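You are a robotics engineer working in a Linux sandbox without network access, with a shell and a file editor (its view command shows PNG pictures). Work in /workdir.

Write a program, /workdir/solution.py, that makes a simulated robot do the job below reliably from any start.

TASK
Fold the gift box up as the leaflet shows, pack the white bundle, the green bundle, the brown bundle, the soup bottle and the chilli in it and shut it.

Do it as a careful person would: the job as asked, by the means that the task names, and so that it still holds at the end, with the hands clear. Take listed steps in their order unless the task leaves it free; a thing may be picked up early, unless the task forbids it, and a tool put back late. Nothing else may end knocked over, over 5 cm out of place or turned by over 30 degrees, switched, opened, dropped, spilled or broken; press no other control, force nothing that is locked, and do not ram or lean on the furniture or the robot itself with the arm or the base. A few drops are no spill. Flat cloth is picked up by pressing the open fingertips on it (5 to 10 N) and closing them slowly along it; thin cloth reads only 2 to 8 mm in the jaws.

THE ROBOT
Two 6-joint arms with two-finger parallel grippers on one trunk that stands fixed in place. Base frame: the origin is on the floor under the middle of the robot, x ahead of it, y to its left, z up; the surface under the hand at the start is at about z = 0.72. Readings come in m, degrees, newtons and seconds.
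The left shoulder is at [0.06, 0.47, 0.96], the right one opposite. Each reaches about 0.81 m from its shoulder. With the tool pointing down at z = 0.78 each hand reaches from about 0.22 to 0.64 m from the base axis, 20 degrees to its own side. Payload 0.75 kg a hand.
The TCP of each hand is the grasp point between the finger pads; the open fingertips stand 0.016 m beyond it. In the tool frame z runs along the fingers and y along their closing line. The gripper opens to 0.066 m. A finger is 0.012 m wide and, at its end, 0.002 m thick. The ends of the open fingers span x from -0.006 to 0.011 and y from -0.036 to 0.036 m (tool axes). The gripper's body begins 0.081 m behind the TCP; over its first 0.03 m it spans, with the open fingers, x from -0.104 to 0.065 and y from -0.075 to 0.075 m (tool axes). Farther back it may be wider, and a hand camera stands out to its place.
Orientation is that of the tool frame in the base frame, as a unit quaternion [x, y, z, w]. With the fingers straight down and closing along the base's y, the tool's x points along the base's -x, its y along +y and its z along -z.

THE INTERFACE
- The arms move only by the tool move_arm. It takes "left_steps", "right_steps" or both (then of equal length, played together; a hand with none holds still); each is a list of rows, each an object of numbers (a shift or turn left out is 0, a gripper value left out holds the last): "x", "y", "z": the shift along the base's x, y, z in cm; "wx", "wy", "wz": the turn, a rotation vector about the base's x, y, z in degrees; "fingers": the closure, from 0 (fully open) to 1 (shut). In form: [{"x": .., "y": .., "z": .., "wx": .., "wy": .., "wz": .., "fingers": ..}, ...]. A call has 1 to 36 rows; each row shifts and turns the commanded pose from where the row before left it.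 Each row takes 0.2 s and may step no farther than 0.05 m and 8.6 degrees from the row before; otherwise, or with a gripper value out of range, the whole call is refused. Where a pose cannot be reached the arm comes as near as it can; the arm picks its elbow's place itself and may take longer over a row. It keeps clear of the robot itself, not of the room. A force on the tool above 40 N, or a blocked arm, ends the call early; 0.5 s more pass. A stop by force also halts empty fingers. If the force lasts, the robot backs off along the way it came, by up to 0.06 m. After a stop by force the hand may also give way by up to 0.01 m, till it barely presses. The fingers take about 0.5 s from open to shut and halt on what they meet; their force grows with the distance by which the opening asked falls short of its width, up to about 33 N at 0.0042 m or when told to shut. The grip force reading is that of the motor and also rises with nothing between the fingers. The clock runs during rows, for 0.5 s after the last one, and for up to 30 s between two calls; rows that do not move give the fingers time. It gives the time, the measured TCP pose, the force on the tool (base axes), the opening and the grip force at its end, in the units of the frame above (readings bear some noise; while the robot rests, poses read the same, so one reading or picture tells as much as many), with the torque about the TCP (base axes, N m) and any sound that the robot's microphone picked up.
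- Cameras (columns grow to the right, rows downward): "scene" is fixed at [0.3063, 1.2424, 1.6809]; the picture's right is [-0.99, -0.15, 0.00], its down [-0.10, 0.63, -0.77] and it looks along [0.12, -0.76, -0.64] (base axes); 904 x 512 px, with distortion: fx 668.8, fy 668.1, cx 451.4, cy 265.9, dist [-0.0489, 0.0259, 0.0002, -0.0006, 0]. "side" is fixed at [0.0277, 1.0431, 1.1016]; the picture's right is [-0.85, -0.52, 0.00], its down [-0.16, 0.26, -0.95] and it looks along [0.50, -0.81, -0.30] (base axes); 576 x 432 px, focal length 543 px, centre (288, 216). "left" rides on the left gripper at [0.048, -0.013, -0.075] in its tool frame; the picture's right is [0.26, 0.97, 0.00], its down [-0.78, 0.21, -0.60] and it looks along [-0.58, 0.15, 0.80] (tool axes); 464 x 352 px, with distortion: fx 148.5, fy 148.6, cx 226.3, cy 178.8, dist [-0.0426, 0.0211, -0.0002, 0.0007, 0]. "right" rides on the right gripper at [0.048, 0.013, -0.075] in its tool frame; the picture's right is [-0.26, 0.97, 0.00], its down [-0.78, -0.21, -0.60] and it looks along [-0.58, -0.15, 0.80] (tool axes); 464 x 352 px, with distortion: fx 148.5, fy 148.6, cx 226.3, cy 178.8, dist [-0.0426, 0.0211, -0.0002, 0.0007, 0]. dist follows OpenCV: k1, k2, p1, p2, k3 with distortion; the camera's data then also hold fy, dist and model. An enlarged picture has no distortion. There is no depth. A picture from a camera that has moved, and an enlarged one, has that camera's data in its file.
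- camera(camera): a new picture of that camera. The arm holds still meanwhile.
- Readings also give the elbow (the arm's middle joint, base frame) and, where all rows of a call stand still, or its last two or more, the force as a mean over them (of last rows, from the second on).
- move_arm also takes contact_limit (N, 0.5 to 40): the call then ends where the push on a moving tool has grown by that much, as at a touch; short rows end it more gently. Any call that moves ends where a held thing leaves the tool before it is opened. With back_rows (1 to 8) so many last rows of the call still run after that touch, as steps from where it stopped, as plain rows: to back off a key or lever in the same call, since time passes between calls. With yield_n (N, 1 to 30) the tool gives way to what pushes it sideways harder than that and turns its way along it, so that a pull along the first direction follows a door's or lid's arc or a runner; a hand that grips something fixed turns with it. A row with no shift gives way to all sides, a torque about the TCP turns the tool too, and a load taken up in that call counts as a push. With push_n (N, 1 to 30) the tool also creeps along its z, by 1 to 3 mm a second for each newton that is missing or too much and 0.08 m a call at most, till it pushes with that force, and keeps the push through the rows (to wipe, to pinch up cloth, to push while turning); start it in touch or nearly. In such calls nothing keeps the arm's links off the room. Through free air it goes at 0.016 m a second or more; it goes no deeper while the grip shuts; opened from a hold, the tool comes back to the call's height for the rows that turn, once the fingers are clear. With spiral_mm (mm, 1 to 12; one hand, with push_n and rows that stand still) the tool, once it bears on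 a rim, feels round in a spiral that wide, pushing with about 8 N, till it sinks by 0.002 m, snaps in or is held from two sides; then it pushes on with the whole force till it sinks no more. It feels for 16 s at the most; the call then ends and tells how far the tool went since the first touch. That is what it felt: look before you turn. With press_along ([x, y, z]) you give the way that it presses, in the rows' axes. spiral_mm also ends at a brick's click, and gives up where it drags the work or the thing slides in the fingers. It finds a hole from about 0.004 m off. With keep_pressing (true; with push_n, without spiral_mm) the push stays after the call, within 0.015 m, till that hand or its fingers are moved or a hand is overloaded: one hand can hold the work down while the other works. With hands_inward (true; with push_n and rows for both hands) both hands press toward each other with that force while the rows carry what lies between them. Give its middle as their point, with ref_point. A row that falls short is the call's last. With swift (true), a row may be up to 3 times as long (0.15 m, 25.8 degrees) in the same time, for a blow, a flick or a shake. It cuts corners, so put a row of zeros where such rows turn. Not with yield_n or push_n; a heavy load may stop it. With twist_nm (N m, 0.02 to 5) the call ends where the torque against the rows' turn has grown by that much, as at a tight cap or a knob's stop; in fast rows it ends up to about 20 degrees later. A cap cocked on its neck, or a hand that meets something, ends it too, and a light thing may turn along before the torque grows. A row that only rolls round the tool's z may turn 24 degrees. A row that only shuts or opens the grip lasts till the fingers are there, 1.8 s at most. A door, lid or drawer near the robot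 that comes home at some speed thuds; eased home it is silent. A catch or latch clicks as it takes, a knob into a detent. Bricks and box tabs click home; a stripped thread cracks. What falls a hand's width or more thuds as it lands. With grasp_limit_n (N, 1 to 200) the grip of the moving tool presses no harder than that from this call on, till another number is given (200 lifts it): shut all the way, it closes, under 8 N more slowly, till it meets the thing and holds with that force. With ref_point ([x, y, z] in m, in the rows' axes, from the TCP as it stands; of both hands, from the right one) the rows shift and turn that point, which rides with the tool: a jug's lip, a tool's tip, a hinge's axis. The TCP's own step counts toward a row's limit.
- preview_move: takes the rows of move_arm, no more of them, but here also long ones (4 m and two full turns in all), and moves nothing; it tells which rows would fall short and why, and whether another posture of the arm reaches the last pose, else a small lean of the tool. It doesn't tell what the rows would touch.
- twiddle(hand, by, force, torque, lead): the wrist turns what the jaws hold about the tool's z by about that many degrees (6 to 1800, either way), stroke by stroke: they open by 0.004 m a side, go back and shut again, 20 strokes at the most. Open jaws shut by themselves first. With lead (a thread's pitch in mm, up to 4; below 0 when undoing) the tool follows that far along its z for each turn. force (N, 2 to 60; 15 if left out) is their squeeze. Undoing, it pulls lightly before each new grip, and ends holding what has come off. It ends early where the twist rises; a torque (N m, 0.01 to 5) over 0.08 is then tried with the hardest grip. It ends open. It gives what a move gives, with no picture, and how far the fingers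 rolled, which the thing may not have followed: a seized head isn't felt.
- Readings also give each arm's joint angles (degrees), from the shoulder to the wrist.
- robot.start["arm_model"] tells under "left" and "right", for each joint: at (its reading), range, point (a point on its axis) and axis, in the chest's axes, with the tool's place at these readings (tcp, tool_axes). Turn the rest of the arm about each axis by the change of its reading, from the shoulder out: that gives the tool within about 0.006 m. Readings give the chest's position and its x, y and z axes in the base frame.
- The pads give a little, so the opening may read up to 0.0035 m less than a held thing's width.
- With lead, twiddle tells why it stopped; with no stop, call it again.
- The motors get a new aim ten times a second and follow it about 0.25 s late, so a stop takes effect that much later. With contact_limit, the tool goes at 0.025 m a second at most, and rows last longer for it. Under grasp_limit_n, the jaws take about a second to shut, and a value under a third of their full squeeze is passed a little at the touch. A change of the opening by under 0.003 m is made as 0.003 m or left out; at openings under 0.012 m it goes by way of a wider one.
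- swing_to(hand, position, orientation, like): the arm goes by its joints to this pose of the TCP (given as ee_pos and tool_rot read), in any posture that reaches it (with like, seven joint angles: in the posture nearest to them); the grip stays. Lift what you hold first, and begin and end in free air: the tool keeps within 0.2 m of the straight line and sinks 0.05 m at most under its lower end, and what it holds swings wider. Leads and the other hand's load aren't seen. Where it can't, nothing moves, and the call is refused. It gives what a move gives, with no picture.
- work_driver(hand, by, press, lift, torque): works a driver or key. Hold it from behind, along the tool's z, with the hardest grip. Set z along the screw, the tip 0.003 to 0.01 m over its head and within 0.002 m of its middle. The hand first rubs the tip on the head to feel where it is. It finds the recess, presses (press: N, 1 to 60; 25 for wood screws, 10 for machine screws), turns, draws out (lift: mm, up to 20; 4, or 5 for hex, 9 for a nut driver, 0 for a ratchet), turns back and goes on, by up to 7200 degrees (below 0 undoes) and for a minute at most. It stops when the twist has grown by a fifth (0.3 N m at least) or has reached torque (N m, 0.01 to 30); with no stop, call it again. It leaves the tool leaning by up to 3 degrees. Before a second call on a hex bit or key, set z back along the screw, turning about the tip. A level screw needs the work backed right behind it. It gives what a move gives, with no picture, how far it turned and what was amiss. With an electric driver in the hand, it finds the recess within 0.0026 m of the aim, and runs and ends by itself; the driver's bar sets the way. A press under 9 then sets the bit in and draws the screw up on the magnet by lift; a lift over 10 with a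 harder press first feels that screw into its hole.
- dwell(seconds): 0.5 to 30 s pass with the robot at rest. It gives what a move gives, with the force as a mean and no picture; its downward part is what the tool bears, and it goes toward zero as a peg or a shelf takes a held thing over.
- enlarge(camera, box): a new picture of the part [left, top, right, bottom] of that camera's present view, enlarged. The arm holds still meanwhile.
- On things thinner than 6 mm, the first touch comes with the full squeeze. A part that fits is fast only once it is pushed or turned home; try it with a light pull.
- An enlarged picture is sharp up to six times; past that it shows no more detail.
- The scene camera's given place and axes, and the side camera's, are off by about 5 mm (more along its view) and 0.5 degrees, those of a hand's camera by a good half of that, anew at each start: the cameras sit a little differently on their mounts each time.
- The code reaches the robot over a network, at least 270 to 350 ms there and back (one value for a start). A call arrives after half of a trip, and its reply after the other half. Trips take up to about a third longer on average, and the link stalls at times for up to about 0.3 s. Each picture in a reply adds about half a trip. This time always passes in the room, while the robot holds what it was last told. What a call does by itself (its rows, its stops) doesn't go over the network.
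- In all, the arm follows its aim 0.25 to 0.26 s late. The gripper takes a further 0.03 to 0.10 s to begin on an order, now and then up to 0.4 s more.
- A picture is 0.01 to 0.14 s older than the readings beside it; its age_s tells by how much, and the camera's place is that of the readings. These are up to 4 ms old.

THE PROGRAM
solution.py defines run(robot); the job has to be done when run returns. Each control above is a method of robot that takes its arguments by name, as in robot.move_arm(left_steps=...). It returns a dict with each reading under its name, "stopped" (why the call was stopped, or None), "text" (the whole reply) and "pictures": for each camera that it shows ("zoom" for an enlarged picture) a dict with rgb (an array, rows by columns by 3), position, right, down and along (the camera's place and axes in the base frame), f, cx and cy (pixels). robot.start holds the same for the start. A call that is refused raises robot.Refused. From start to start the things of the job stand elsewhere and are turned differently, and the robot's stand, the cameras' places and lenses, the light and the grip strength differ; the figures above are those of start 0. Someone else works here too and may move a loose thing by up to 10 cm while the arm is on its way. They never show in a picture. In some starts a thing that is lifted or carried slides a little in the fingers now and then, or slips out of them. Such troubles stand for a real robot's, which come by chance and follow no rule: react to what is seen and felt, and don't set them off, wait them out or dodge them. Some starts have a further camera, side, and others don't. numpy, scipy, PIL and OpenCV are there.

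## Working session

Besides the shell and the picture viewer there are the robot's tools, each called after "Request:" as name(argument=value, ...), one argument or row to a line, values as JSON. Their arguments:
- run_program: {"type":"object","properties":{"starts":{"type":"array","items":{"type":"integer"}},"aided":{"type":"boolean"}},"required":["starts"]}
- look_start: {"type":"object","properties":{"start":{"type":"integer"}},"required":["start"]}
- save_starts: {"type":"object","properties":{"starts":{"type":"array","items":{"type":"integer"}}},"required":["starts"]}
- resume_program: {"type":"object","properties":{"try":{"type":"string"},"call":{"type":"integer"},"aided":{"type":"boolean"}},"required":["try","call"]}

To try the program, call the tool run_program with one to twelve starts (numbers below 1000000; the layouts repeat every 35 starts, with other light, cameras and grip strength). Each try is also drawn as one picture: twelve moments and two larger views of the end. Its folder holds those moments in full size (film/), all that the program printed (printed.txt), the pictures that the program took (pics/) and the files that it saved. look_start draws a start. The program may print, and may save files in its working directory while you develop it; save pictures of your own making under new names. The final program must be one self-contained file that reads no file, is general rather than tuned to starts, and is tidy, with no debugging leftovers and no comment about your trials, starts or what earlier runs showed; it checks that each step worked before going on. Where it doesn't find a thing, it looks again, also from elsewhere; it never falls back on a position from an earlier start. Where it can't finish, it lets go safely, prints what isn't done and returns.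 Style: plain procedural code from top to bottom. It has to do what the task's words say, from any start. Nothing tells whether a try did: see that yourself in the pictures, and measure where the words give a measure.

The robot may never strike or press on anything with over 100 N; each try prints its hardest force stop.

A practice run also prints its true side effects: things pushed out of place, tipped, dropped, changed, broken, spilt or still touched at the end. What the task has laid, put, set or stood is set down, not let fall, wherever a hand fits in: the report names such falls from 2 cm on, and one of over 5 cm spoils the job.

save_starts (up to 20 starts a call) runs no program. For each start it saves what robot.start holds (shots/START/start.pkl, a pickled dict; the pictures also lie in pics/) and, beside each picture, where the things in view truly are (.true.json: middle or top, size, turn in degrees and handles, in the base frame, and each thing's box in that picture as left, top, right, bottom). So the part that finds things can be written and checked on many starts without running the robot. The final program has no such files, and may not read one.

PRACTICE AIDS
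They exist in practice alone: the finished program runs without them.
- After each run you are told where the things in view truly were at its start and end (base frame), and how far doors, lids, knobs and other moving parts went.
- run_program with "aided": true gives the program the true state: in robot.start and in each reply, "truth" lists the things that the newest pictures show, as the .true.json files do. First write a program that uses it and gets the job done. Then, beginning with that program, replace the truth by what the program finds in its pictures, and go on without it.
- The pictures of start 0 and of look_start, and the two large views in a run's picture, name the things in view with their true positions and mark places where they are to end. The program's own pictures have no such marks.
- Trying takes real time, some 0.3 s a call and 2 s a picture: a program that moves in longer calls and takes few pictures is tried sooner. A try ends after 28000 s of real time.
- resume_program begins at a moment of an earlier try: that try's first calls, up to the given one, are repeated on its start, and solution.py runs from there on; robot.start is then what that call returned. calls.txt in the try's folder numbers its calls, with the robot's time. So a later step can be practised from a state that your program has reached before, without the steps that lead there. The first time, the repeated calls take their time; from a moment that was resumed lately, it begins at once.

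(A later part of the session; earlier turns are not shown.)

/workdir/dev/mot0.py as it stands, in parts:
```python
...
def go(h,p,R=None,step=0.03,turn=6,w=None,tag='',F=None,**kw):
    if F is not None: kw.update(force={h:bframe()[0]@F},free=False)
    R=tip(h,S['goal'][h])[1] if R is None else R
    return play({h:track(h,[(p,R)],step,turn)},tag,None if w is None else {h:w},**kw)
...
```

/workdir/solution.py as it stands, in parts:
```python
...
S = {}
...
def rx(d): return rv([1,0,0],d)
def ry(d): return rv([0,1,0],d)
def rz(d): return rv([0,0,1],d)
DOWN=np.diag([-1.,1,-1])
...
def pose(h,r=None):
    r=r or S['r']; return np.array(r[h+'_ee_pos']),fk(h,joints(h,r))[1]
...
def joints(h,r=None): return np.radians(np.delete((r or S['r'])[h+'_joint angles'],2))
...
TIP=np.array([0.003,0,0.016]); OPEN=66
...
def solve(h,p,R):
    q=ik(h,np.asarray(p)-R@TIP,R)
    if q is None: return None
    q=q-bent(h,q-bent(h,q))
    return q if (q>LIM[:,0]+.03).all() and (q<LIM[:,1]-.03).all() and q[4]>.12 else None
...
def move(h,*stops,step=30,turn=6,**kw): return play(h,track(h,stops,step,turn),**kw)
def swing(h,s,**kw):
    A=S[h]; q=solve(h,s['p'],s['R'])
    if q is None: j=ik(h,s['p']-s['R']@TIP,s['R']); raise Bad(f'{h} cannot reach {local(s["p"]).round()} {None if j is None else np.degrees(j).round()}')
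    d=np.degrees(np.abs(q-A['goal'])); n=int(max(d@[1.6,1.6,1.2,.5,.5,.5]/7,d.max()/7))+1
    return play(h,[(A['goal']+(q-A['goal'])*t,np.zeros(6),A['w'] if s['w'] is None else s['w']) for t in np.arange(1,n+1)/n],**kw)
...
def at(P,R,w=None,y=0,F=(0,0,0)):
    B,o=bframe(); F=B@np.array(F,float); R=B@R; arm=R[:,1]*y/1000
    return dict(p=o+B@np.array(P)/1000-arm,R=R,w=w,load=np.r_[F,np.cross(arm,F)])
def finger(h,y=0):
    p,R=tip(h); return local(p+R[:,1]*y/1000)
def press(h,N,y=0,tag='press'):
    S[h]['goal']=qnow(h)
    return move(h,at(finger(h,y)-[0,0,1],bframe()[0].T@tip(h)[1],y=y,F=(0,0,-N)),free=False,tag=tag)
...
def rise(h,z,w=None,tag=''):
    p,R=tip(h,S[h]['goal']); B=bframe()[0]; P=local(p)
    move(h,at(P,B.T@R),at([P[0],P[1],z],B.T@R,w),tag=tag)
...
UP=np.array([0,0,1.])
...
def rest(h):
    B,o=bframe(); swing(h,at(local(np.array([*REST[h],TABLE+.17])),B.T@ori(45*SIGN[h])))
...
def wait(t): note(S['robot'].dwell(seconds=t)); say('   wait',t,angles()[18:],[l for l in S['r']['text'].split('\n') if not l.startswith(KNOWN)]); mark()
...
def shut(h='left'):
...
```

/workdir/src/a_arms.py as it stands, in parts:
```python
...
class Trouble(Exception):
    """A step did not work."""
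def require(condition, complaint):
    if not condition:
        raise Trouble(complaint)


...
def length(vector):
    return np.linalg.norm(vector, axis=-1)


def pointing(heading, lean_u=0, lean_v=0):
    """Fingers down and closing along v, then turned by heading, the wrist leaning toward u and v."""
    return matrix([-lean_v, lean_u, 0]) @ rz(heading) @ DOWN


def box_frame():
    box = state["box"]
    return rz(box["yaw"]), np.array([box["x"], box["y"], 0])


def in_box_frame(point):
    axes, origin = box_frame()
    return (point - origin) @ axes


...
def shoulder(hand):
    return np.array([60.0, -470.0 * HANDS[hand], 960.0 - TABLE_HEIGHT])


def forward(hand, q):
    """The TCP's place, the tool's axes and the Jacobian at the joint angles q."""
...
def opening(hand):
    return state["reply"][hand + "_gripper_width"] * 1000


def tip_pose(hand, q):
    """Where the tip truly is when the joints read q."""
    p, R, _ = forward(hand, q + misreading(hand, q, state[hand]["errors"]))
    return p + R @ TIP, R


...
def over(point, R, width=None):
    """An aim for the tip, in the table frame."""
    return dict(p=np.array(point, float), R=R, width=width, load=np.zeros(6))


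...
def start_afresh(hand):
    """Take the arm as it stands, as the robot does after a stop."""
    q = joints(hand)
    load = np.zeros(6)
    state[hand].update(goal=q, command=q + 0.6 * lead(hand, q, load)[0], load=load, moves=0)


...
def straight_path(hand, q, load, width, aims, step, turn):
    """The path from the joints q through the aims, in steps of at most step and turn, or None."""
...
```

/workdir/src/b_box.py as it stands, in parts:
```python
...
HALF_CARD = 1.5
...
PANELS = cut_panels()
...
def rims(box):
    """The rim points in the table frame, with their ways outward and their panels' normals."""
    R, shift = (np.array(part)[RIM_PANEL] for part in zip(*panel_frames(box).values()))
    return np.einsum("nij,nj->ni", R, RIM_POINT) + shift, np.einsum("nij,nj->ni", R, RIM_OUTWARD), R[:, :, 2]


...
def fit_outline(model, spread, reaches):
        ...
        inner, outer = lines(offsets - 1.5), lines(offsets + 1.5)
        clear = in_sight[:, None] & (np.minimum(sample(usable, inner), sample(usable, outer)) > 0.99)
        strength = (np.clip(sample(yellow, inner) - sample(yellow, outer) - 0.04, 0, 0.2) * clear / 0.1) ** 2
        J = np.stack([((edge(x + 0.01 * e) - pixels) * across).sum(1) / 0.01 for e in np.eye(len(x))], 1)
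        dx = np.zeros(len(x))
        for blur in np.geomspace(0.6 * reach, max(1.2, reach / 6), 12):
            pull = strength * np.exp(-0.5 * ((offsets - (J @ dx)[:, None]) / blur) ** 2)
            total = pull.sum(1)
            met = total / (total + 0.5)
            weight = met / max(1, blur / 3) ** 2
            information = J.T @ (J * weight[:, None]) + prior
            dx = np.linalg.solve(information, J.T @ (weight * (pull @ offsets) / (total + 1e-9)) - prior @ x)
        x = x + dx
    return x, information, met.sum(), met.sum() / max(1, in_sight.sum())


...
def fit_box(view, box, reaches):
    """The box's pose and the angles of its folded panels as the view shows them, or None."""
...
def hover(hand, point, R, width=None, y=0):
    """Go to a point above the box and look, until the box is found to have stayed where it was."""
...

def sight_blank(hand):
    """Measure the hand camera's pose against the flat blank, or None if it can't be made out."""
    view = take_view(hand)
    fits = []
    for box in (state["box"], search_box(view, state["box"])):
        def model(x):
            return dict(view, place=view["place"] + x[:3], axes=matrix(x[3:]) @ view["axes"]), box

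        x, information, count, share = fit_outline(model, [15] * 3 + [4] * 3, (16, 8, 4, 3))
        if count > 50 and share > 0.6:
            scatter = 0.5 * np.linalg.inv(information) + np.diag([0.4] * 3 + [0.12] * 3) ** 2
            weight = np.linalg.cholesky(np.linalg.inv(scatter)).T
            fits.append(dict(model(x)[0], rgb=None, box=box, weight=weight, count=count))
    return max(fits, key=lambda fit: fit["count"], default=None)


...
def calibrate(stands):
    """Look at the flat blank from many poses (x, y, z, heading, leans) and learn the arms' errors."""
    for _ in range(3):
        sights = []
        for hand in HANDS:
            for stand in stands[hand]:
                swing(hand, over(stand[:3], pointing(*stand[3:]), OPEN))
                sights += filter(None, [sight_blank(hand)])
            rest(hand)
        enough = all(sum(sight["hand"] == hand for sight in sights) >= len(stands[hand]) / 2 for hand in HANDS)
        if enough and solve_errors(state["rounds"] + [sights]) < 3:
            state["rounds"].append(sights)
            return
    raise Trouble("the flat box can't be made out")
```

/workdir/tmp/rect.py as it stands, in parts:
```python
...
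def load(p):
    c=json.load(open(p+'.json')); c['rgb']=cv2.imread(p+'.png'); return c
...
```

```bash
cd /workdir/src && python3 - <<'E'
s=open('b_box.py').read()
s=s.replace("""            met = total / (total + 0.5)
            weight = met / max(1, blur / 3) ** 2
""","""            weight = total / (total + 0.5) / max(1, blur / 3) ** 2
""").replace("    return x, information, met.sum(), met.sum() / max(1, in_sight.sum())","    met = np.count_nonzero(total > 0.2)\n    return x, information, met, met / max(1, in_sight.sum())")
s=s.replace("""

def sight_blank""","""
# Where the hands look from (x, y, z, heading, leans): first from high up, then as they will work.
FAR_STANDS = {
    "left": [(340, 250, 260, 0, 0, 0), (400, 180, 200, -90, 0, 15), (340, 330, 180, -140, 0, -10),
             (400, 300, 160, -30, -20, 0), (330, 200, 170, 20, 15, 20), (400, 230, 200, 80, -10, -15)],
    "right": [(330, 0, 250, 0, 0, -25), (400, -10, 200, -35, -15, -30), (320, 40, 150, 30, 10, -30),
              (400, 40, 220, 90, -10, -35), (330, 30, 260, 130, 0, -25), (330, 30, 150, 165, 0, -10)],
}
NEAR_STANDS = {
    "left": [(490, 180, 120, -150, 0, 0), (490, 130, 90, -90, 0, 0), (300, 80, 110, -90, 0, 0),
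             (350, 150, 120, -45, 20, -15), (400, 230, 110, 0, 0, 0), (400, 200, 110, 0, 0, 40),
             (400, 0, 100, 0, 0, 30), (450, 60, 140, 0, -25, 0), (330, -50, 120, 80, -20, 12),
             (380, 30, 110, 90, 0, 28), (300, 120, 120, 90, 0, 10), (470, 130, 120, 90, 0, 10)],
    "right": [(330, -20, 110, 150, 0, 0), (400, -40, 130, 90, 0, -10), (460, -80, 110, 90, 0, 0),
              (310, -50, 140, 45, 20, 0), (450, 0, 130, 20, -25, -10), (400, 20, 150, 0, 0, -25),
              (440, -90, 100, 0, 0, -40), (380, -90, 110, 0, 0, 0), (330, -80, 130, -40, 0, 15),
              (300, -60, 110, -90, 0, 0), (410, 0, 110, -90, 0, -30), (400, -40, 140, -80, -20, 0)],
}


def sight_blank""",1).replace('from many poses (x, y, z, heading, leans) and','from many poses and')
open('b_box.py','w').write(s)
E
cat > c_find.py <<'E'
# --------------------------------------------------------------------------------------- the things

# Length and width of each thing, and its place in the box, in the order of packing.
THINGS = {
    "white bundle": dict(size=(170, 24), slot=(0, -42)),
    "green bundle": dict(size=(170, 24), slot=(0, -13)),
    "brown bundle": dict(size=(170, 24), slot=(0, 16)),
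    "soup bottle": dict(size=(94, 32), slot=(28, 51)),
    "chilli": dict(size=(36, 36), slot=(-53, 51)),
}
SURVEY_STANDS = [("right", 420, -250, 270, 0, -10, 0), ("right", 400, -80, 250, 0, -15, -15),
                 ("right", 330, -300, 250, 0, 0, 0), ("right", 520, -280, 220, 0, -25, 0),
                 ("right", 320, -60, 220, 0, 0, -15), ("left", 400, 200, 250, 0, -10, 0)]


def spot_thing(view, name):
    return None


def survey(names):
    """Find the things from high up, looking from further places while one is missing."""
    missing = list(names)
    for hand, *stand in SURVEY_STANDS:
        swing(hand, over(stand[:3], pointing(*stand[3:]), OPEN))
        view = take_view(hand)
        for name in list(missing):
            found = spot_thing(view, name)
            if found is not None:
                state["things"][name] = found
                missing.remove(name)
        if not missing:
            return
    raise Trouble(f"the {missing[0]} can't be found")


E
cat > d_carry.py <<'E'
GRASP_HEIGHT = 9
CARRY_HEIGHT = 85
LOOK_HEIGHT = 110


def tool_for(heading, pitch, roll=0):
    """The tool across a thing that lies along heading, tipped along it by pitch and aside by roll."""
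    return rz(heading) @ rx(roll) @ DOWN @ ry(pitch)


def strain(hand, spot, R):
    """How awkward it is to bring the tip down at a spot on the table; infinite if it can't be done."""
    low, high = (solve(hand, np.array([*spot, z]), R) for z in (GRASP_HEIGHT, LOOK_HEIGHT))
    x, y, z = (HULL @ R.T + [*spot, GRASP_HEIGHT]).T
    meets_robot = ((x < 195) & (z < 150)).any()
    if low is None or high is None or meets_robot or z.min() < 26 or max(abs(low[5]), abs(high[5])) > 160:
        return np.inf
    near_leaflet = np.maximum(0, np.minimum(x - 560 - 0.4 * z, y + 100)).max()
    return near_leaflet / 3 + 4 * max(0, low[1] - 62) + max(0, 25 - low[4]) + abs(low[5]) / 30


def grasps(hand, name):
    """The ways (heading, pitch, roll) in which the hand can take the thing, the easiest first."""
    x, y, yaw = state["things"][name]
    long, wide = THINGS[name]["size"]
    headings = (yaw, yaw + 180) if long > wide else range(0, 360, 30)
    rolls = (0, -8, 8, -16, 16, -24, 24) if long > wide else (0,)
    ways = itertools.product(headings, (0, -10, 10, -20, 20, -30, -38, -43), rolls)
    costs = {way: strain(hand, (x, y), tool_for(*way)) + abs(way[1]) + 3 * abs(way[2]) for way in ways}
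    return sorted((way for way in costs if costs[way] < np.inf), key=costs.get)


def spine(name, pose):
    """Points along the middle of a thing that lies at (x, y, yaw)."""
    long, wide = THINGS[name]["size"]
    return np.array(pose[:2]) + np.outer(np.linspace(-0.5, 0.5, 9), rz(pose[2])[:2, 0]) * (long - wide)


def in_the_way(name, pose, margin=0):
    """Whether the thing lies where the blank or a low hand passes during the folding."""
    x, y = spine(name, pose).T
    return ((x < 590 + margin) & (y > -228 - margin) | (abs(x - 440) < 50 + margin) & (y > -350 - margin)).any()


def free_places(hand, name):
    """Places with room for the thing: out of the way for the right hand, in its reach for the left."""
    if hand == "right":
        places = itertools.product(range(-520, -230, 15), range(290, 550, 20), (0, 90, 45, -45))
    else:
        places = itertools.product(range(-90, 0, 15), range(300, 470, 20), (0, -45, -90, 45))
    others = [spine(other, pose) for other, pose in state["things"].items() if other != name]
    others = np.concatenate(others + [rims(state["box"])[0][::3, :2]])
    for y, x, yaw in places:
        points = spine(name, (x, y, yaw))
        if hand == "right" and in_the_way(name, (x, y, yaw), 10) or points[:, 0].min() < 245:
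            continue
        if length(points[:, None] - others).min() > 58:
            yield x, y, yaw


def slot(name):
    """The thing's place in the box. The round jar is set down with the fingers closing along u."""
    axes, origin = box_frame()
    long, wide = THINGS[name]["size"]
    x, y, _ = origin + axes @ [*THINGS[name]["slot"], 0]
    return x, y, state["box"]["yaw"] + (0 if long > wide else 90)


def level_route(start, end, pitch):
    """Aims that carry a thing level from one pose (x, y, heading) to another."""
    return [over((x, y, CARRY_HEIGHT), tool_for(heading, pitch)) for x, y, heading in np.linspace(start, end, 4)]


def plan_carry(hand, name, places):
    """A grasp of the thing and the first of the places (x, y, heading) it can be set down at, or None."""
    x, y, _ = state["things"][name]
    places = list(places)
    for heading, pitch, roll in grasps(hand, name)[:12]:
        q = solve(hand, np.array([x, y, CARRY_HEIGHT]), tool_for(heading, pitch, roll))
        for *spot, yaw in places:
            turn = (yaw - heading + 90) % 180 - 90
            for goal in (heading + turn, heading + turn - np.copysign(180, turn)):
                if strain(hand, spot, tool_for(goal, pitch)) < 25:
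                    route = level_route((x, y, heading), (*spot, goal), pitch)[2 if roll else 1:]
                    if straight_path(hand, q, np.zeros(6), 0, route, 40, 10):
                        return (heading, pitch, roll), (*spot, goal), route
    return None


def look_at_thing(hand, name):
    """Measure the thing from just above it. Tells whether it lies about where it was thought to."""
    found = spot_thing(take_view(hand), name)
    if found is None:
        rise(hand, 150)
        if hand == "left":
            rest(hand)
        survey([name])
        return False
    moved = length(found[:2] - state["things"][name][:2])
    state["things"][name] = found
    return moved < 15


def take(hand, name, grasp, gap):
    """Close the fingers on the thing and lift it. Tells whether it is in the hand."""
    x, y, _ = state["things"][name]
    wide = THINGS[name]["size"][1]
    R = tool_for(*grasp)
    height = max(GRASP_HEIGHT, 2 + (wide / 2 + gap) * abs(R[2, 1]))
    swing(hand, over((x, y, LOOK_HEIGHT), R, wide + 2 * gap))
    move(hand, over((x, y, 42), R))
    move(hand, over((x, y, height), R), step=10)
    grip(hand, 0, 12)
    if abs(opening(hand) - wide) > 7:
        grip(hand, opening(hand) + 2 * gap)
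        rise(hand, LOOK_HEIGHT)
        return False
    rise(hand, CARRY_HEIGHT)
    return opening(hand) > 10


def set_down(hand, place, pitch, floor):
    x, y, heading = place
    R = tool_for(heading, pitch)
    move(hand, over((x, y, CARRY_HEIGHT), R), over((x, y, 45), R))
    if opening(hand) > 10:
        move(hand, over((x, y, floor + GRASP_HEIGHT), R), step=10)
        grip(hand, opening(hand) + 7)
    rise(hand, LOOK_HEIGHT)


def make_room(hand):
    """Rest the other arm, so that this one has the middle of the table."""
    other = "left" if hand == "right" else "right"
    if abs(tip_pose(other, state[other]["goal"])[0][1]) < 280:
        rest(other)


def is_packed(name):
    x, y, yaw = state["things"][name]
    long, wide = THINGS[name]["size"]
    off = in_box_frame(np.array([x, y, 0]))[:2] - THINGS[name]["slot"]
    askew = abs((yaw - state["box"]["yaw"] + 90) % 180 - 90)
    return abs(off[0]) < 5.5 and abs(off[1]) < 8 and (long == wide or askew < 7)


def bring(name, pack):
    """Put the thing into the box, or else out of the way within easy reach of the right hand."""
    for _ in range(10):
        hand, plan = "right", plan_carry("right", name, [slot(name)]) if pack else None
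        into_box = plan is not None
        for helper in ("right", "left"):
            if plan is None:
                hand, plan = helper, plan_carry(helper, name, free_places(helper, name))
        require(plan, f"the {name} can't be reached")
        grasp, place, route = plan
        make_room(hand)
        x, y, yaw = state["things"][name]
        swing(hand, over((x, y, LOOK_HEIGHT), tool_for(*grasp), OPEN))
        if not look_at_thing(hand, name):
            continue
        turned = (state["things"][name][2] - yaw + 90) % 180 - 90
        cramped = pack and np.abs(in_box_frame(np.array([x, y, 0]))).max() < 85
        if abs(turned) > 8 or not take(hand, name, (grasp[0] + turned, *grasp[1:]), 5 if cramped else 10):
            continue
        move(hand, *route, turn=8)
        if into_box:
            see_box(hand)
            x, y, yaw = slot(name)
            place = x, y, place[2] + (yaw - place[2] + 90) % 180 - 90
        set_down(hand, place, grasp[1], 2 * HALF_CARD if into_box else 0)
        grip(hand, OPEN)
        state["things"][name] = np.array(place, float)
        arrived = look_at_thing(hand, name)
        if into_box:
            see_box(hand)
        if arrived and (is_packed(name) if pack else hand == "right"):
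            return
    raise Trouble(f"the {name} can't be brought to its place")


def clear_table():
    """Move the things away from where the box is folded, the nearest to the right arm first."""
    for _ in range(4):
        survey(THINGS)
        distance = {name: length(pose[:2] - shoulder("right")[:2]) for name, pose in state["things"].items()}
        names = [name for name, pose in state["things"].items() if in_the_way(name, pose) or distance[name] > 575]
        for name in sorted(names, key=distance.get):
            bring(name, pack=False)
        if not names:
            return rest("right")
    raise Trouble("the table can't be cleared")


E
cat > e_fold.py <<'E'
# ------------------------------------------------------------------------------------------ folding

# Where the box lies for each part of the work, so that both arms reach what they have to.
SIDES_STATION = dict(x=393, y=85, yaw=5)
FRONT_STATION = dict(x=380, y=0, yaw=0)
LID_STATION = dict(x=403, y=-72, yaw=0)


def hold(hand, spot, R, width, force=20):
    """Press the fingertips on flat card."""
    hover(hand, (*spot, 120), R, OPEN)
    move(hand, at((*spot, 70), R, width), at((*spot, 15), R))
    work(hand, at((*spot, 3), R), step=3)
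    press(hand, force)
    require(finger(hand)[2] < 10, f"the {hand} hand did not get down to the card")


def slide(hand, spot, R, width, station):
    """Drag the box to a station under the fingertips. It turns only while it slides, so zigzag."""
    for _ in range(5):
        hover(hand, (*spot, 120), R, OPEN)
        start = np.array([state["box"][key] for key in station])
        way = np.array(list(station.values())) - start
        if length(way[:2]) < 6 and abs(way[2]) < 2.5:
            return
        hold(hand, spot, R, width, 14)
        point, strokes, aims = finger(hand), 2 * int(np.ceil(abs(way[2]) / 8)) if abs(way[2]) > 6 else 1, []
        for i in range(1, strokes + 1):
            state["box"].update(zip(station, start + way * i / strokes + [0, 50 * ((strokes - i) % 2), 0]))
            aims.append(at(point, R, push=-14 * UP))
        work(hand, *aims, step=12, turn=3)
        work(hand, at(point + (point - finger(hand)) * [1, 1, 0], R, push=-14 * UP), step=5)
        press(hand, 0)
        rise(hand, 120)
    raise Trouble("the box can't be slid into place")


def crease(name, along):
    """A point of a panel's crease on the table, the way out from it and the panel's depth."""
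    panel = PANELS[name]
    out = np.cross(UP, panel["axis"])
    hinge = panel["hinge"] + np.abs(panel["axis"]) * along
    return hinge, out, ((panel["outline"] - hinge[:2]) @ out[:2]).max()


def pry(hand, name, along, heading):
    """Lift a flat panel's edge: one finger stands on the crease, the other rocks the edge up."""
    hinge, out, depth = crease(name, along)
    inner = -np.sign(pointing(heading)[:, 1] @ out) / 2
    width, point = depth + 11, hinge - 6 * out

    def leaning(angle):
        return pointing(heading, *(angle * out[:2]))

    for lean, force in ((3, 12), (4.2, 12), (2, 12), (3, 10), (5.2, 12), (3, 15), (1, 12), (3.5, 12)):
        R, y = leaning(lean), inner * width
        hover(hand, point + 100 * UP, R, width, y)
        move(hand, at(point + 25 * UP, R, y=y))
        move(hand, at(point + 10 * UP, R, y=y), step=8)
        work(hand, at(point + 3 * UP, R, y=y), step=2)
        press(hand, 20, y)
        grip(hand, 0, force)
        y = inner * opening(hand)
        pivot = finger(hand, y)
        caught = -6 < opening(hand) - depth < 9
        if caught:
            R = leaning(-36)
            angles = (*np.arange(lean, -1.2, -0.4), -36)
            work(hand, *[at(pivot, leaning(angle), y=y, push=-21 * UP) for angle in angles], turn=3)
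            caught = opening(hand) > depth - 10
        move(hand, at(pivot, R, width, y, push=-10 * UP), at(pivot + 8 * UP, R, y=y),
             at(pivot + 80 * UP, leaning(-15), y=y))
        if caught:
            state["box"][name] = 16
            return
    raise Trouble(f"the {name} panel can't be lifted off the table")


def push_over(hand, name, along, R, end, force=0, seconds=0):
    """Hook a finger under a pried panel, push it over to the angle end, press it there and let go."""
    hinge, out, depth = crease(name, along)
    y = OPEN / 2 * np.sign(R[:, 1] @ out)
    start = state["box"][name]

    def ray(angle):
        return out * np.cos(np.radians(angle)) + UP * np.sin(np.radians(angle))

    def behind(angle):
        reach, below = np.interp(angle, [60, 100], [depth, depth - 9]), np.interp(angle, [60, 100], [16, 0])
        point = hinge + reach * ray(angle) + (HALF_CARD - below) * UP - HALF_CARD * ray(angle + 90)
        return np.maximum(point, [-np.inf, -np.inf, 3])

    outside = hinge + out * (depth * ray(start) @ out + 8)
    move(hand, at(outside + 80 * UP, R, OPEN, y))
    move(hand, at(outside + max(5, behind(start)[2]) * UP, R, y=y), step=15)
    work(hand, *[at(behind(angle), R, y=y, push=2.5 * ray(max(angle, 60) + 90))
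                 for angle in np.linspace(start, end, 12)], step=6)
    if force:
        work(hand, at(behind(end + 8), R, y=y, push=(2.5 + 0.1 * force) * ray(end + 90) - 0.9 * force * UP))
    if seconds:
        wait(seconds)
    clear = behind(0.5 * end) + 5 * out
    move(hand, *[at(point, R, y=y) for point in (behind(110), behind(90), clear, clear + 60 * UP)], step=12)


def fold_up(name, along, R, wanted, attempts):
    """Overfold a pried panel with the left hand until it stays at the wanted angle or beyond."""
    hinge, out, _ = crease(name, along)
    lookout = hinge - 25 * out + 130 * UP
    hover("left", lookout, R, OPEN)
    for attempt in attempts:
        push_over("left", name, along, R, *attempt)
        state["box"][name] = wanted + 5
        state["box"].update({ear: -40 for ear, panel in PANELS.items() if panel["parent"] == name})
        hover("left", lookout, R, OPEN)
        if state["box"][name] >= wanted:
            return
    raise Trouble(f"the {name} does not stay up")


def twist_ear(hand, name, heading):
    """Take an ear of a standing side by its faces and turn it in, well past the right angle."""
    hinge = PANELS[name]["hinge"]
    s, t = np.sign(hinge[:2])

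    def on_ear(angle, height=36):
        turn = rz(s * t * angle)
        return hinge + turn @ [0, t * 36, height], turn @ pointing(heading)

    for _ in range(3):
        hover(hand, *on_ear(-12, 110), OPEN)
        move(hand, at(*on_ear(-12, 80)), at(*on_ear(-12)), step=15)
        grip(hand, 0, 25)
        held = 0.7 < opening(hand) < 8
        if held:
            work(hand, *[at(*on_ear(angle)) for angle in np.linspace(-12, 160, 25)], turn=8)
            held = opening(hand) > 0.7
            work(hand, *[at(*on_ear(angle)) for angle in np.linspace(160, 88, 10)], turn=8)
        grip(hand, 30)
        rise(hand, 110)
        if held:
            state["box"][name] = 83
            return
    raise Trouble(f"the {name} can't be turned in")


def raise_sides():
    slide("left", (15, 108), pointing(-90), OPEN, SIDES_STATION)
    rest("left")
    calibrate(NEAR_STANDS)
    pry("left", "far side", 45, -90)
    pry("left", "near side", 0, -90)
    rest("left")
    hold("right", (15, -70), pointing(-90, 0, -30), 20)
    for name, along in (("near side", 20), ("far side", 40)):
        fold_up(name, along, pointing(90, 0, 10), 89, [(140, 20, 15), (142, 21, 30), (144, 21, 30)])


def turn_ears_in():
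    twist_ear("left", "far back ear", -90)
    twist_ear("left", "near back ear", 90)
    rise("right", 110)
    rest("right")
    slide("left", (0, 25), pointing(90, 0, 20), 40, FRONT_STATION)
    hold("left", (0, 25), pointing(90, 0, 20), 40)
    twist_ear("right", "far front ear", 90)
    twist_ear("right", "near front ear", -90)
    rise("left", 130)


FRONT_U = 60  # where along the front wall the right hand works


def roll_front_wall():
    """Lift the front wall with shut fingers, then open them to push the inner wall over and down."""
    def ray(angle):
        return rx(-angle) @ [0, -1, 0]

    pry("right", "inner", 0, 0)
    hold("left", (0, 25), pointing(90, 0, 28), 40)
    foot, top, inner_top = np.array([(FRONT_U, -81.5, 1.5), (FRONT_U, -81.5, 54.7), (FRONT_U, -74.7, 54.7)])
    R = pointing(0, 0, -42)
    hover("right", (FRONT_U, -207, 90), R, OPEN)
    grip("right", 0)
    move("right", at((FRONT_U, -207, 60), R), at((FRONT_U, -207, 5), R), step=15)
    move("right", at((FRONT_U, -188, 4), R), step=5)
    work("right", *[at(foot + np.interp(a, [0, 60], [104, 92]) * ray(a), R, push=1.5 * ray(max(a, 45) + 90))
                    for a in np.linspace(5, 88, 16)], step=10)
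    R = pointing(0, 0, -25)
    work("right", at(top + 40 * ray(95), R, 0, push=1.5 * ray(190)),
         at(top + 40 * ray(110), R, 56, 28, push=2 * ray(200)),
         *[at(top + 40 * ray(a), R, y=28, push=3 * ray(a + 90)) for a in np.linspace(120, 177, 6)], step=6)
    aims = []
    for a in np.linspace(180, 245, 12):
        point = inner_top + np.interp(a, [180, 245], [34, 42]) * ray(a - 2)
        width = point[1] + 84 + np.interp(a, [180, 210], [10, 0])
        R = pointing(0, 0, np.interp(a, [180, 240], [-25, 0]))
        aims.append(at(point, R, width, width / 2, push=4 * ray(a + 90)[2] * UP))
    work("right", *aims, step=4)
    work("right", at((FRONT_U, -74, 12), pointing(0)))
    grip("right", 0)
    for _ in range(10):
        wait(2)
        if opening("right") < 11:
            break
    require(7 < opening("right") < 14, "the inner wall did not fold down")
    state["box"].update({"front": 90, "top": 78, "inner": 101, "far side": 89, "near side": 89,
                         "far front ear": 90, "near front ear": 90})


def lock_front_wall():
    """Pinch the double wall at its foot, press on its top and ease the pinch till the tabs click."""
    R = pointing(90, -20, 8)
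    grip("right", 19)
    work("right", at((FRONT_U, -74, 9), pointing(0), push=-3 * UP))
    grip("right", 0)
    work("right", at(finger("right"), pointing(0), push=-6 * UP))
    rise("left", 90)
    move("left", at((-60, -76, 85), R, 0))
    move("left", at((-60, -76, 66), R), step=8)
    work("left", at((-60, -76, 60), R, push=-10 * UP), at((-60, -76, 56), R, push=(0, 2, -20)), step=3)
    for force in (9, 7, 5, 4, 3):
        if state["clicks"] >= 2:
            break
        grip("right", 0, force)
        wait(2)
    move("left", at((-60, -76, 60), R), at((-60, -60, 110), R))
    grip("right", 40)
    rise("right", 110)
    require(state["clicks"] >= 2, "the tabs did not click home")


def raise_wings_and_flap():
    """The wings must stand square to pass inside the walls; the flap's spring is to hold the lid shut."""
    rest("left")
    slide("right", (0, -10), pointing(90, 0, -12), OPEN, LID_STATION)
    rest("right")
    pry("left", "far wing", 240, -90)
    pry("left", "near wing", 240, -90)
    pry("left", "flap", 0, 0)
    hold("right", (-40, 175), pointing(-90, 0, -30), 0)
    for name in ("near wing", "far wing"):
        fold_up(name, 250, pointing(90, 0, 10), 88, [(168, 5), (168, 12, 5), (168, 18, 15)])
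    fold_up("flap", 60, pointing(0), 63, [(135,), (145,), (155,)])
    rise("right", 130)
    rest("left")


def on_lid(back, lid, along, above=0):
    """A point of the lid, at these angles of the back wall's and the lid's creases."""
    return np.array([0, 81.5, HALF_CARD]) + rx(back) @ ([0, 53.2, 0] + rx(lid) @ [0, along, above])


def on_flap(back, lid, flap, along, above=0):
    return on_lid(back, lid, 153.1) + rx(back + lid + flap) @ [0, along, above]


def lift_lid():
    """Hold the front wall down, lift the lid by its flap, then get under it and push it upright."""
    R = pointing(0, 0, -35)
    hover("right", (0, -79, 120), R, OPEN)
    move("right", at((0, -79, 90), R, 0), at((0, -79, 66), R))
    work("right", at((0, -79, 57), R, push=-10 * UP), step=3)
    require(abs(finger("right")[2] - 57) < 6, "the right hand missed the front wall's top")

    def by_flap(back, along=22):
        return on_flap(back, back / 2, 65, along), pointing(0, 0, 25 - 1.5 * back)

    hover("left", *by_flap(0, 110), OPEN)
    move("left", at(*by_flap(0, 80), 50), at(*by_flap(0)))
    grip("left", 0, 25)
    work("left", *[at(*by_flap(a), push=0.7 * rx(a) @ UP) for a in np.linspace(0, 40, 10)], step=15)
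    work("left", *[at(*by_flap(a)) for a in np.linspace(40, 15, 5)], step=15)
    held = 0.7 < opening("left") < 8
    grip("left", 50)
    move("left", at(*by_flap(15, 85)))
    require(held, "the lid's flap was not in the fingers")
    R = pointing(0, 0, 42)
    move("left", at((0, 350, 130), pointing(0, 0, 10), 0), at((0, 310, 15), R))
    move("left", at((0, 270, 15), R), step=10)
    aims = []
    for back, lid in np.linspace((14, 0), (88, 30), 14):
        along, above = np.interp(back + lid, [20, 70], [138, 125]), np.interp(back + lid, [20, 70], [-20, -2])
        aims.append(at(on_lid(back, lid, along, above), R, push=0.7 * rx(back + lid) @ UP))
    work("left", *aims, at(on_lid(88, 35, 95, -2), R), step=15)


def shut_lid():
    """One left finger backs the box and one lowers the lid, while the right hand guides the flap in."""
    def astride(lid, force=1.2):
        return at(on_lid(88, lid, 61, -2), pointing(0, 0, min(45, 98 - lid)), OPEN, -OPEN / 2,
                  push=force * rx(88 + lid) @ UP)

    def lower(first, last):
        work("left", *[astride(lid) for lid in np.linspace(first, last, 8)], step=8)

    R = pointing(0, 0, -35)
    lower(42, 52)
    move("right", at((0, -79, 58), R), at((0, -85, 66), R), at((0, -140, 90), R))
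    lower(52, 65)
    move("right", at(on_flap(88, 64, 30, 55), R), at(on_flap(88, 64, 40, 30, -3), R))
    work("right", *[at(on_flap(88, 64, a, 30, -3), R, push=np.interp(a, [70, 110], [0, 1.5]) * rx(153 + a) @ UP)
                    for a in np.linspace(40, 106, 12)], at((0, -66, 64), R, push=(0, 1.2, 0)), step=4)
    lower(65, 79)
    work("right", at((0, -85, 65), R), step=4)
    move("right", at((0, -150, 130), R, OPEN))
    lower(79, 91)
    work("left", astride(91, 5))
    rise("left", 150)
    rest("left")
    state["box"].update(back=88, lid=92, flap=88)
    hover("right", (0, -20, 200), pointing(0, 0, -10), OPEN)
    rest("right")


def let_go():
    """Stop pushing, open the fingers and lift the hands clear."""
    for hand in HANDS:
        try:
            press(hand, 0)
            grip(hand, min(OPEN, opening(hand) + 20))
            rise(hand, 160)
        except (Trouble, state["robot"].Refused) as trouble:
            print(f"The {hand} hand could not be lifted clear: {trouble}")


def look_around():
    rest("right")
    calibrate(FAR_STANDS)


def pack_things():
    for name in THINGS:
        bring(name, pack=True)


STEPS = [look_around, clear_table, raise_sides, turn_ears_in, roll_front_wall, lock_front_wall,
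         raise_wings_and_flap, pack_things, lift_lid, shut_lid]


def begin(robot):
    state.clear()
    state.update(robot=robot, reply=robot.start, clicks=0, rounds=[], things={}, box=dict(SIDES_STATION))
    for hand in HANDS:
        state[hand] = dict(errors=np.zeros(16), width=opening(hand))
        start_afresh(hand)


def run(robot):
    begin(robot)
    for number, step in enumerate(STEPS):
        try:
            step()
        except (Trouble, robot.Refused) as trouble:
            left = ", ".join(step.__name__.replace("_", " ") for step in STEPS[number:])
            print(f"Stopped: {trouble}. Not done: {left}.")
            return let_go()
    print("The box is folded, packed and shut.")
E
cat > shim.py <<'E'


# ===== development shim (not part of the final program)
import pickle, traceback, sys, time
np.set_printoptions(suppress=True, linewidth=200, precision=1)
D = dict(n=0, truth={}, now={}, last=[], views=[], snaps={}, off=np.zeros(3), cheat=(), dry=False, t0=time.time())
TRUE = {'front':'front wall','top':'wall top','inner':'inner wall','back':'back wall','flap':'lid flap','far wing':'right lid wing','near wing':'left lid wing'}
SHORT = {n:''.join(w[0] for w in n.split()).upper() if ' ' in n else n[:2].title() for n in PANELS}
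def say(*a):
    with open('out.txt','a') as f: print(*a,file=f)
def true_box(T):
    if 'gift box' not in T: return {}
    c=np.array(T['gift box']['centre'])*1000; b=dict(x=c[0],y=c[1],yaw=T['gift box']['yaw'])
    for n in list(PANELS)[1:]:
        t=T.get('gift box '+TRUE.get(n,n.replace('far','right').replace('near','left')))
        if t: b[n]=t['now']
    if 'gift box lid' in T and 'back' not in b:
        p=(np.array(T['gift box lid']['pivot'])*1000-c)@rz(b['yaw']); a=np.degrees(np.arctan2(p[2],p[1]-81.5)); b['back']=a if a>2 else 0
    return b
def true_thing(n): t=D['truth'][n]; return np.array([t['centre'][0]*1000,t['centre'][1]*1000,t['yaw']*(n!='chilli')])
def snap(): D['snaps'][D['n']]=pickle.dumps(({k:v for k,v in state.items() if k!='robot'},{k:D[k] for k in('n','truth','off')}))
class Spy:
    def __init__(z,r): z.r=r; z.Refused=r.Refused; z.start=z.note(r.start,0)
    def note(z,r,k=1):
        D['n']+=k; r=dict(r)
        if 'truth' in r: D['now']={t['name']:t for t in r.pop('truth')}; D['truth'].update(D['now'])
        if 'left_ee_pos' in r and k:
            x=[l[:170] for l in r['text'].split('\n') if not l.startswith(('t:','left_','right_','chest','left joints','right joints','truth')) and 'stops so far' not in l]
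            if x and not r.get('pictures'): say(D['n'],'!',x)
        return r
    def __getattr__(z,n): return lambda **k:z.note(getattr(z.r,n)(**k))
def where():
    f=sys._getframe(2); c=[]
    while f and f.f_code.co_name!='run':
        if f.f_code.co_name not in('work','move','play','press','wrapped','hover','see_box','take_view'): c.append('%s:%d'%(f.f_code.co_name[:9],f.f_lineno-f.f_code.co_firstlineno))
        f=f.f_back
    return c[0] if c else ''
def changes():
    b=true_box(D['now']); a=['%s%d'%(SHORT[k],round(v)) for k,v in b.items() if k in SHORT and abs(v)>.7]
    if b: a.insert(0,'[%d,%d,%d,t%d]'%(b['x'],b['y'],b['yaw'],D['now']['gift box']['tilt']))
    new=[x for x in a if x not in D['last']]; key=lambda x:re.match(r'\D+',x.replace('-','')).group(); D['last']=[x for x in D['last'] if key(x) not in map(key,new)]+new
    return ' '.join(new)
def show(h):
    q=joints(h); p,R,J=forward(h,q); Jt=(J[:3]+np.cross(J[3:].T,R@TIP).T).T/STIFFNESS[:,None]
    F=(state[h]['load'][:3]-np.linalg.lstsq(Jt,np.radians(q-state[h]['goal']),rcond=None)[0])@box_frame()[0]; p=finger(h); g=in_box_frame(tip_pose(h,state[h]['goal'])[0])
    say(D['n'],where(),('%s(%.0f %.0f %.1f) e(%.0f %.0f %.0f) f(%.0f %.0f %.0f) w%.1f'%(h[0].upper(),*p,*(p-g),*F,opening(h))).replace('-0 ','0 ').replace('-0)','0)'),changes())
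def traced(f):
    def wrapped(h,*a,**k):
        try: return f(h,*a,**k)
        finally: show(h)
    return wrapped
work,grip=traced(work),traced(grip)
play0=play
def play(*a): play0(*a); snap()
take_view0=take_view
def take_view(h):
    v=take_view0(h); D['views'].append(dict(v,n=D['n'],tag=where(),prior=dict(state['box']),things=dict(state['things']),truth=dict(D['truth']),now=list(D['now']),width=opening(h),off=D['off'])); snap(); return v
fit_outline0=fit_outline
def fit_outline(*a): r=fit_outline0(*a); D['q']=r[2:]; return r
see_box0=see_box
def see_box(h):
    if D['dry']: return
    prior=dict(state['box'])
    if 'box' in D['cheat']: state['box']=fit_box(take_view(h),prior,(12,5,3)) or dict(prior,x=prior['x']+99)
    else: see_box0(h)
    b,t=state['box'],true_box(D['now'])
    if not t: return say(D['n'],where(),'see',h[0],'%d/%.2f'%D['q'],' '.join('%s%.0f'%(SHORT.get(k,k),v) for k,v in b.items() if k not in SHORT or abs(v-prior[k])>2))
    e=np.array([b[k]-t[k] for k in('x','y','yaw')])-D['off']; bad=[k for k in b if k in SHORT and k in t and abs(b[k]-t[k])>3]
    say(D['n'],where(),'see',h[0],'%d/%.2f'%D['q'],e,' '.join('%s%.0f/%.0f'%(SHORT[k],b[k],t[k]) for k in bad))
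    if 'box' in D['cheat']:
        if length(e[:2])>3 or abs(e[2])>1.2: b.update(zip(('x','y','yaw'),np.array([t[k] for k in('x','y','yaw')])+D['off']))
        b.update({k:t.get(k,prior[k]) for k in b if k in SHORT})
    snap()
spot_thing0=spot_thing
def spot_thing(view,n):
    if D['dry']: return state['things'].get(n,true_thing(n))
    r=spot_thing0(view,n)
    if n in D['truth']:
        t=true_thing(n)+D['off']
        if r is not None: say(D['n'],'spot',n,(r-t+[0,0,90])%[1e9,1e9,180]*[0,0,1]+(r-t)*[1,1,0]-[0,0,90])
        if 'things' in D['cheat']: return t
    else: say(D['n'],'spot',n,r)
    return r
solve_errors0=solve_errors
def solve_errors(rounds):
    r=solve_errors0(rounds); t=true_box(D['truth']); b=state['box']
    if t: D['off']=np.array([b['x']-t['x'],b['y']-t['y'],0])
    say(D['n'],'cal %.1f'%r,[sum(s['hand']==h for s in rounds[-1]) for h in HANDS],np.array(list(b.values())),D['off'],*[state[h]['errors'][10:13] for h in HANDS]); return r
plan_carry0=plan_carry
def plan_carry(h,n,p):
    r=plan_carry0(h,n,p)
    if r: say(D['n'],'plan',h,n,state['things'][n].round(),np.round(r[0]),np.round(r[1]))
    return r
def resume(run,n):
    a,b=pickle.loads(pickle.load(open(f'/workdir/runs/{run}/snaps.pkl','rb'))[n]); state.update(a); D.update(b)
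def steps(first=0,last=99):
    for s in STEPS[first:last]:
        say('==',s.__name__,D['n'],'t%.0f'%state['reply']['t']); s(); snap()
def run(robot):
    robot=Spy(robot)
    if 'left_ee_pos' in robot.start: begin(robot)
    state['robot']=robot
    try: main()
    except Exception as e:
        say('FAIL',D['n'],repr(e)[:300],' '.join('%s:%d'%(f.name,f.lineno) for f in traceback.extract_tb(e.__traceback__)[2:]),changes())
    else: say('DONE',D['n'],'t%.0f'%state['reply']['t'],{SHORT.get(k,k):round(v) for k,v in true_box(D['now']).items()})
    finally:
        if not D['dry']: pickle.dump(D['views'],open('views.pkl','wb')); pickle.dump(D['snaps'],open('snaps.pkl','wb'))
E
cat > mk <<'E'
#!/bin/bash
cd /workdir/src; cat [a-e]_*.py ${1:+shim.py} "$@" > ../solution.py; python3 -m py_compile ../solution.py; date
E
chmod +x mk
cat > x_full.py <<'E'
def main():
    D['cheat']=('box','things')
    steps(0,1)
    for h,*s in SURVEY_STANDS: swing(h,over(s[:3],pointing(*s[3:]),OPEN)); take_view(h)
    rest('left'); steps(1)
E
cat > dry.py <<'E'
import sys,pickle,json,os,numpy as np
os.chdir('/workdir/tmp')
for s in map(int,sys.argv[1:]):
    open('out.txt','w').close(); G={}; exec(compile(open('/workdir/solution.py').read(),'solution.py','exec'),G); S=G['state']
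    class Dry:
        Refused=KeyError
        def __init__(z):
            z.start=pickle.load(open(f'/workdir/shots/{s}/start.pkl','rb')); z.pics=z.start.pop('pictures'); z.r=dict(z.start,text='t:',stopped=None)
            z.start['truth']=[t for c in z.pics for t in json.load(open(f'/workdir/shots/{s}/pics/000_{c}.true.json'))['things']]
        def move_arm(z,**k):
            for h in('left','right'):
                q=S[h]['goal']; z.r[h+'_ee_pos']=G['forward'](h,q)[0]/1000+[0,0,.72]; z.r[h+'_joint angles']=np.insert(q,2,0)
                for row in k.get(h+'_steps',[]):
                    if 'fingers' in row:
                        w=66*(1-row['fingers']); f=sys._getframe()
                        while f and w==0:
                            n=f.f_code.co_name; w={'twist_ear':2,'lift_lid':2,'roll_front_wall':10}.get(n,0) or (n=='pry' and f.f_locals['depth']+2) or (n=='take' and f.f_locals['wide']); f=f.f_back
                        z.r[h+'_gripper_width']=w/1000
                    assert np.linalg.norm([row.get(a,0) for a in 'xyz'])<5 and np.linalg.norm([row.get('w'+a,0) for a in 'xyz'])<8.6,row
            z.r['t']+=1+.2*max(len(k.get(h+'_steps',[])) for h in('left','right')); S['clicks']+=1
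            return dict(z.r)
        def dwell(z,seconds): z.r['t']+=seconds; return dict(z.r)
        def camera(z,camera): return dict(pictures={camera:z.pics[camera]})
    def cal(stands):
        if not S['rounds']: S['rounds']=[0]; S['box']={k:v for k,v in G['true_box'](G['D']['truth']).items() if k in('x','y','yaw')}
        for h in stands:
            for st in stands[h]:
                if G['solve'](h,np.array(st[:3]),G['pointing'](*st[3:])) is None: print('bad stand',h,st)
            G['rest'](h)
    G['calibrate']=cal; G['D']['dry']=True; G['snap']=lambda:0; G['run'](Dry()); L=open('out.txt').read().split('\n')
    if os.environ.get('P'): print('\n'.join(l for l in L if os.environ['P'] in l))
    print(s,L[-2][:250])
E
./mk x_full.py; time P=plan python3 dry.py 9 6 16
```

```text
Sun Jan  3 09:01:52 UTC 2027
26 plan right green bundle [ 341. -219.   -3.] [-3.  0.  0.] [ 290. -520.  -90.]
42 plan right white bundle [ 467. -145.   -7.] [-7.  0.  0.] [ 350. -520.  -90.]
59 plan right soup bottle [ 552. -236.   88.] [88.  0.  0.] [ 410. -520.   90.]
272 plan right white bundle [ 350. -520.  -90.] [-90.   0.   0.] [ 403. -114.    0.]
289 plan right green bundle [ 290. -520.  -90.] [-90.   0.   0.] [403. -85.   0.]
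306 plan right brown bundle [ 313. -306.    2.] [2. 0. 0.] [403. -56.   0.]
322 plan right soup bottle [ 410. -520.   90.] [270.   0.   0.] [431. -21. 360.]
338 plan right chilli [ 517. -355.    0.] [0 0 0] [350. -21. -90.]
9 DONE 382 t962 {'x': 399, 'y': 111, 'yaw': 15, 'Fr': 0, 'To': 0, 'In': 0, 'Ba': 0, 'FS': 0, 'FFE': 0, 'NS': 0, 'NBE': 0, 'NFE': 0}
25 plan right brown bundle [ 318. -183.  136.] [136.   0.   0.] [ 290. -520.   90.]
41 plan right soup bottle [ 479. -271.  -27.] [-27.   0.   0.] [ 350. -520.  -90.]
58 plan right chilli [432. -80.   0.] [60  0  0] [ 410 -520    0]
75 plan right white bundle [ 358.   -5. -174.] [6. 0. 0.] [ 470. -520.   90.]
6 FAIL 92 Trouble("the green bundle can't be reached") steps:1334 clear_table:873 bring:839 require:25 
25 plan right green bundle [ 329. -133. -118.] [62.  0.  0.] [ 290. -520.   90.]
41 plan right brown bundle [ 502. -109. -118.] [62.  0.  0.] [ 350. -520.   90.]
58 plan right white bundle [361.  64.  19.] [ 19. -20.   0.] [ 410. -520.   90.]
75 plan right soup bottle [514.  54.  25.] [ 25. -43.   0.] [ 470. -520.  -90.]
92 plan left chilli [556. 129.   0.] [180  10   0] [320 -90 135]
109 plan right chilli [320. -90. 135.] [60  0  0] [ 530 -520    0]
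323 plan right white bundle [ 410. -520.   90.] [270.   0.   0.] [ 403. -114.  360.]
340 plan right green bundle [ 290. -520.   90.] [270.   0.   0.] [403. -85. 360.]
357 plan right brown bundle [ 350. -520.   90.] [270.   0.   0.] [403. -56. 360.]
374 plan right soup bottle [ 470. -520.  -90.] [-90.   0.   0.] [431. -21.   0.]
390 plan right chilli [ 530. -520.    0.] [0 0 0] [350. -21. -90.]
16 DONE 434 t1080 {'x': 383, 'y': 340, 'yaw': 12, 'Fr': 0, 'To': 0, 'In': 0, 'Ba': 0, 'FS': 0, 'FBE': 0, 'FFE': 0, 'FW': 0}
real	0m6.976s
user	0m6.955s
sys	0m0.120s
```

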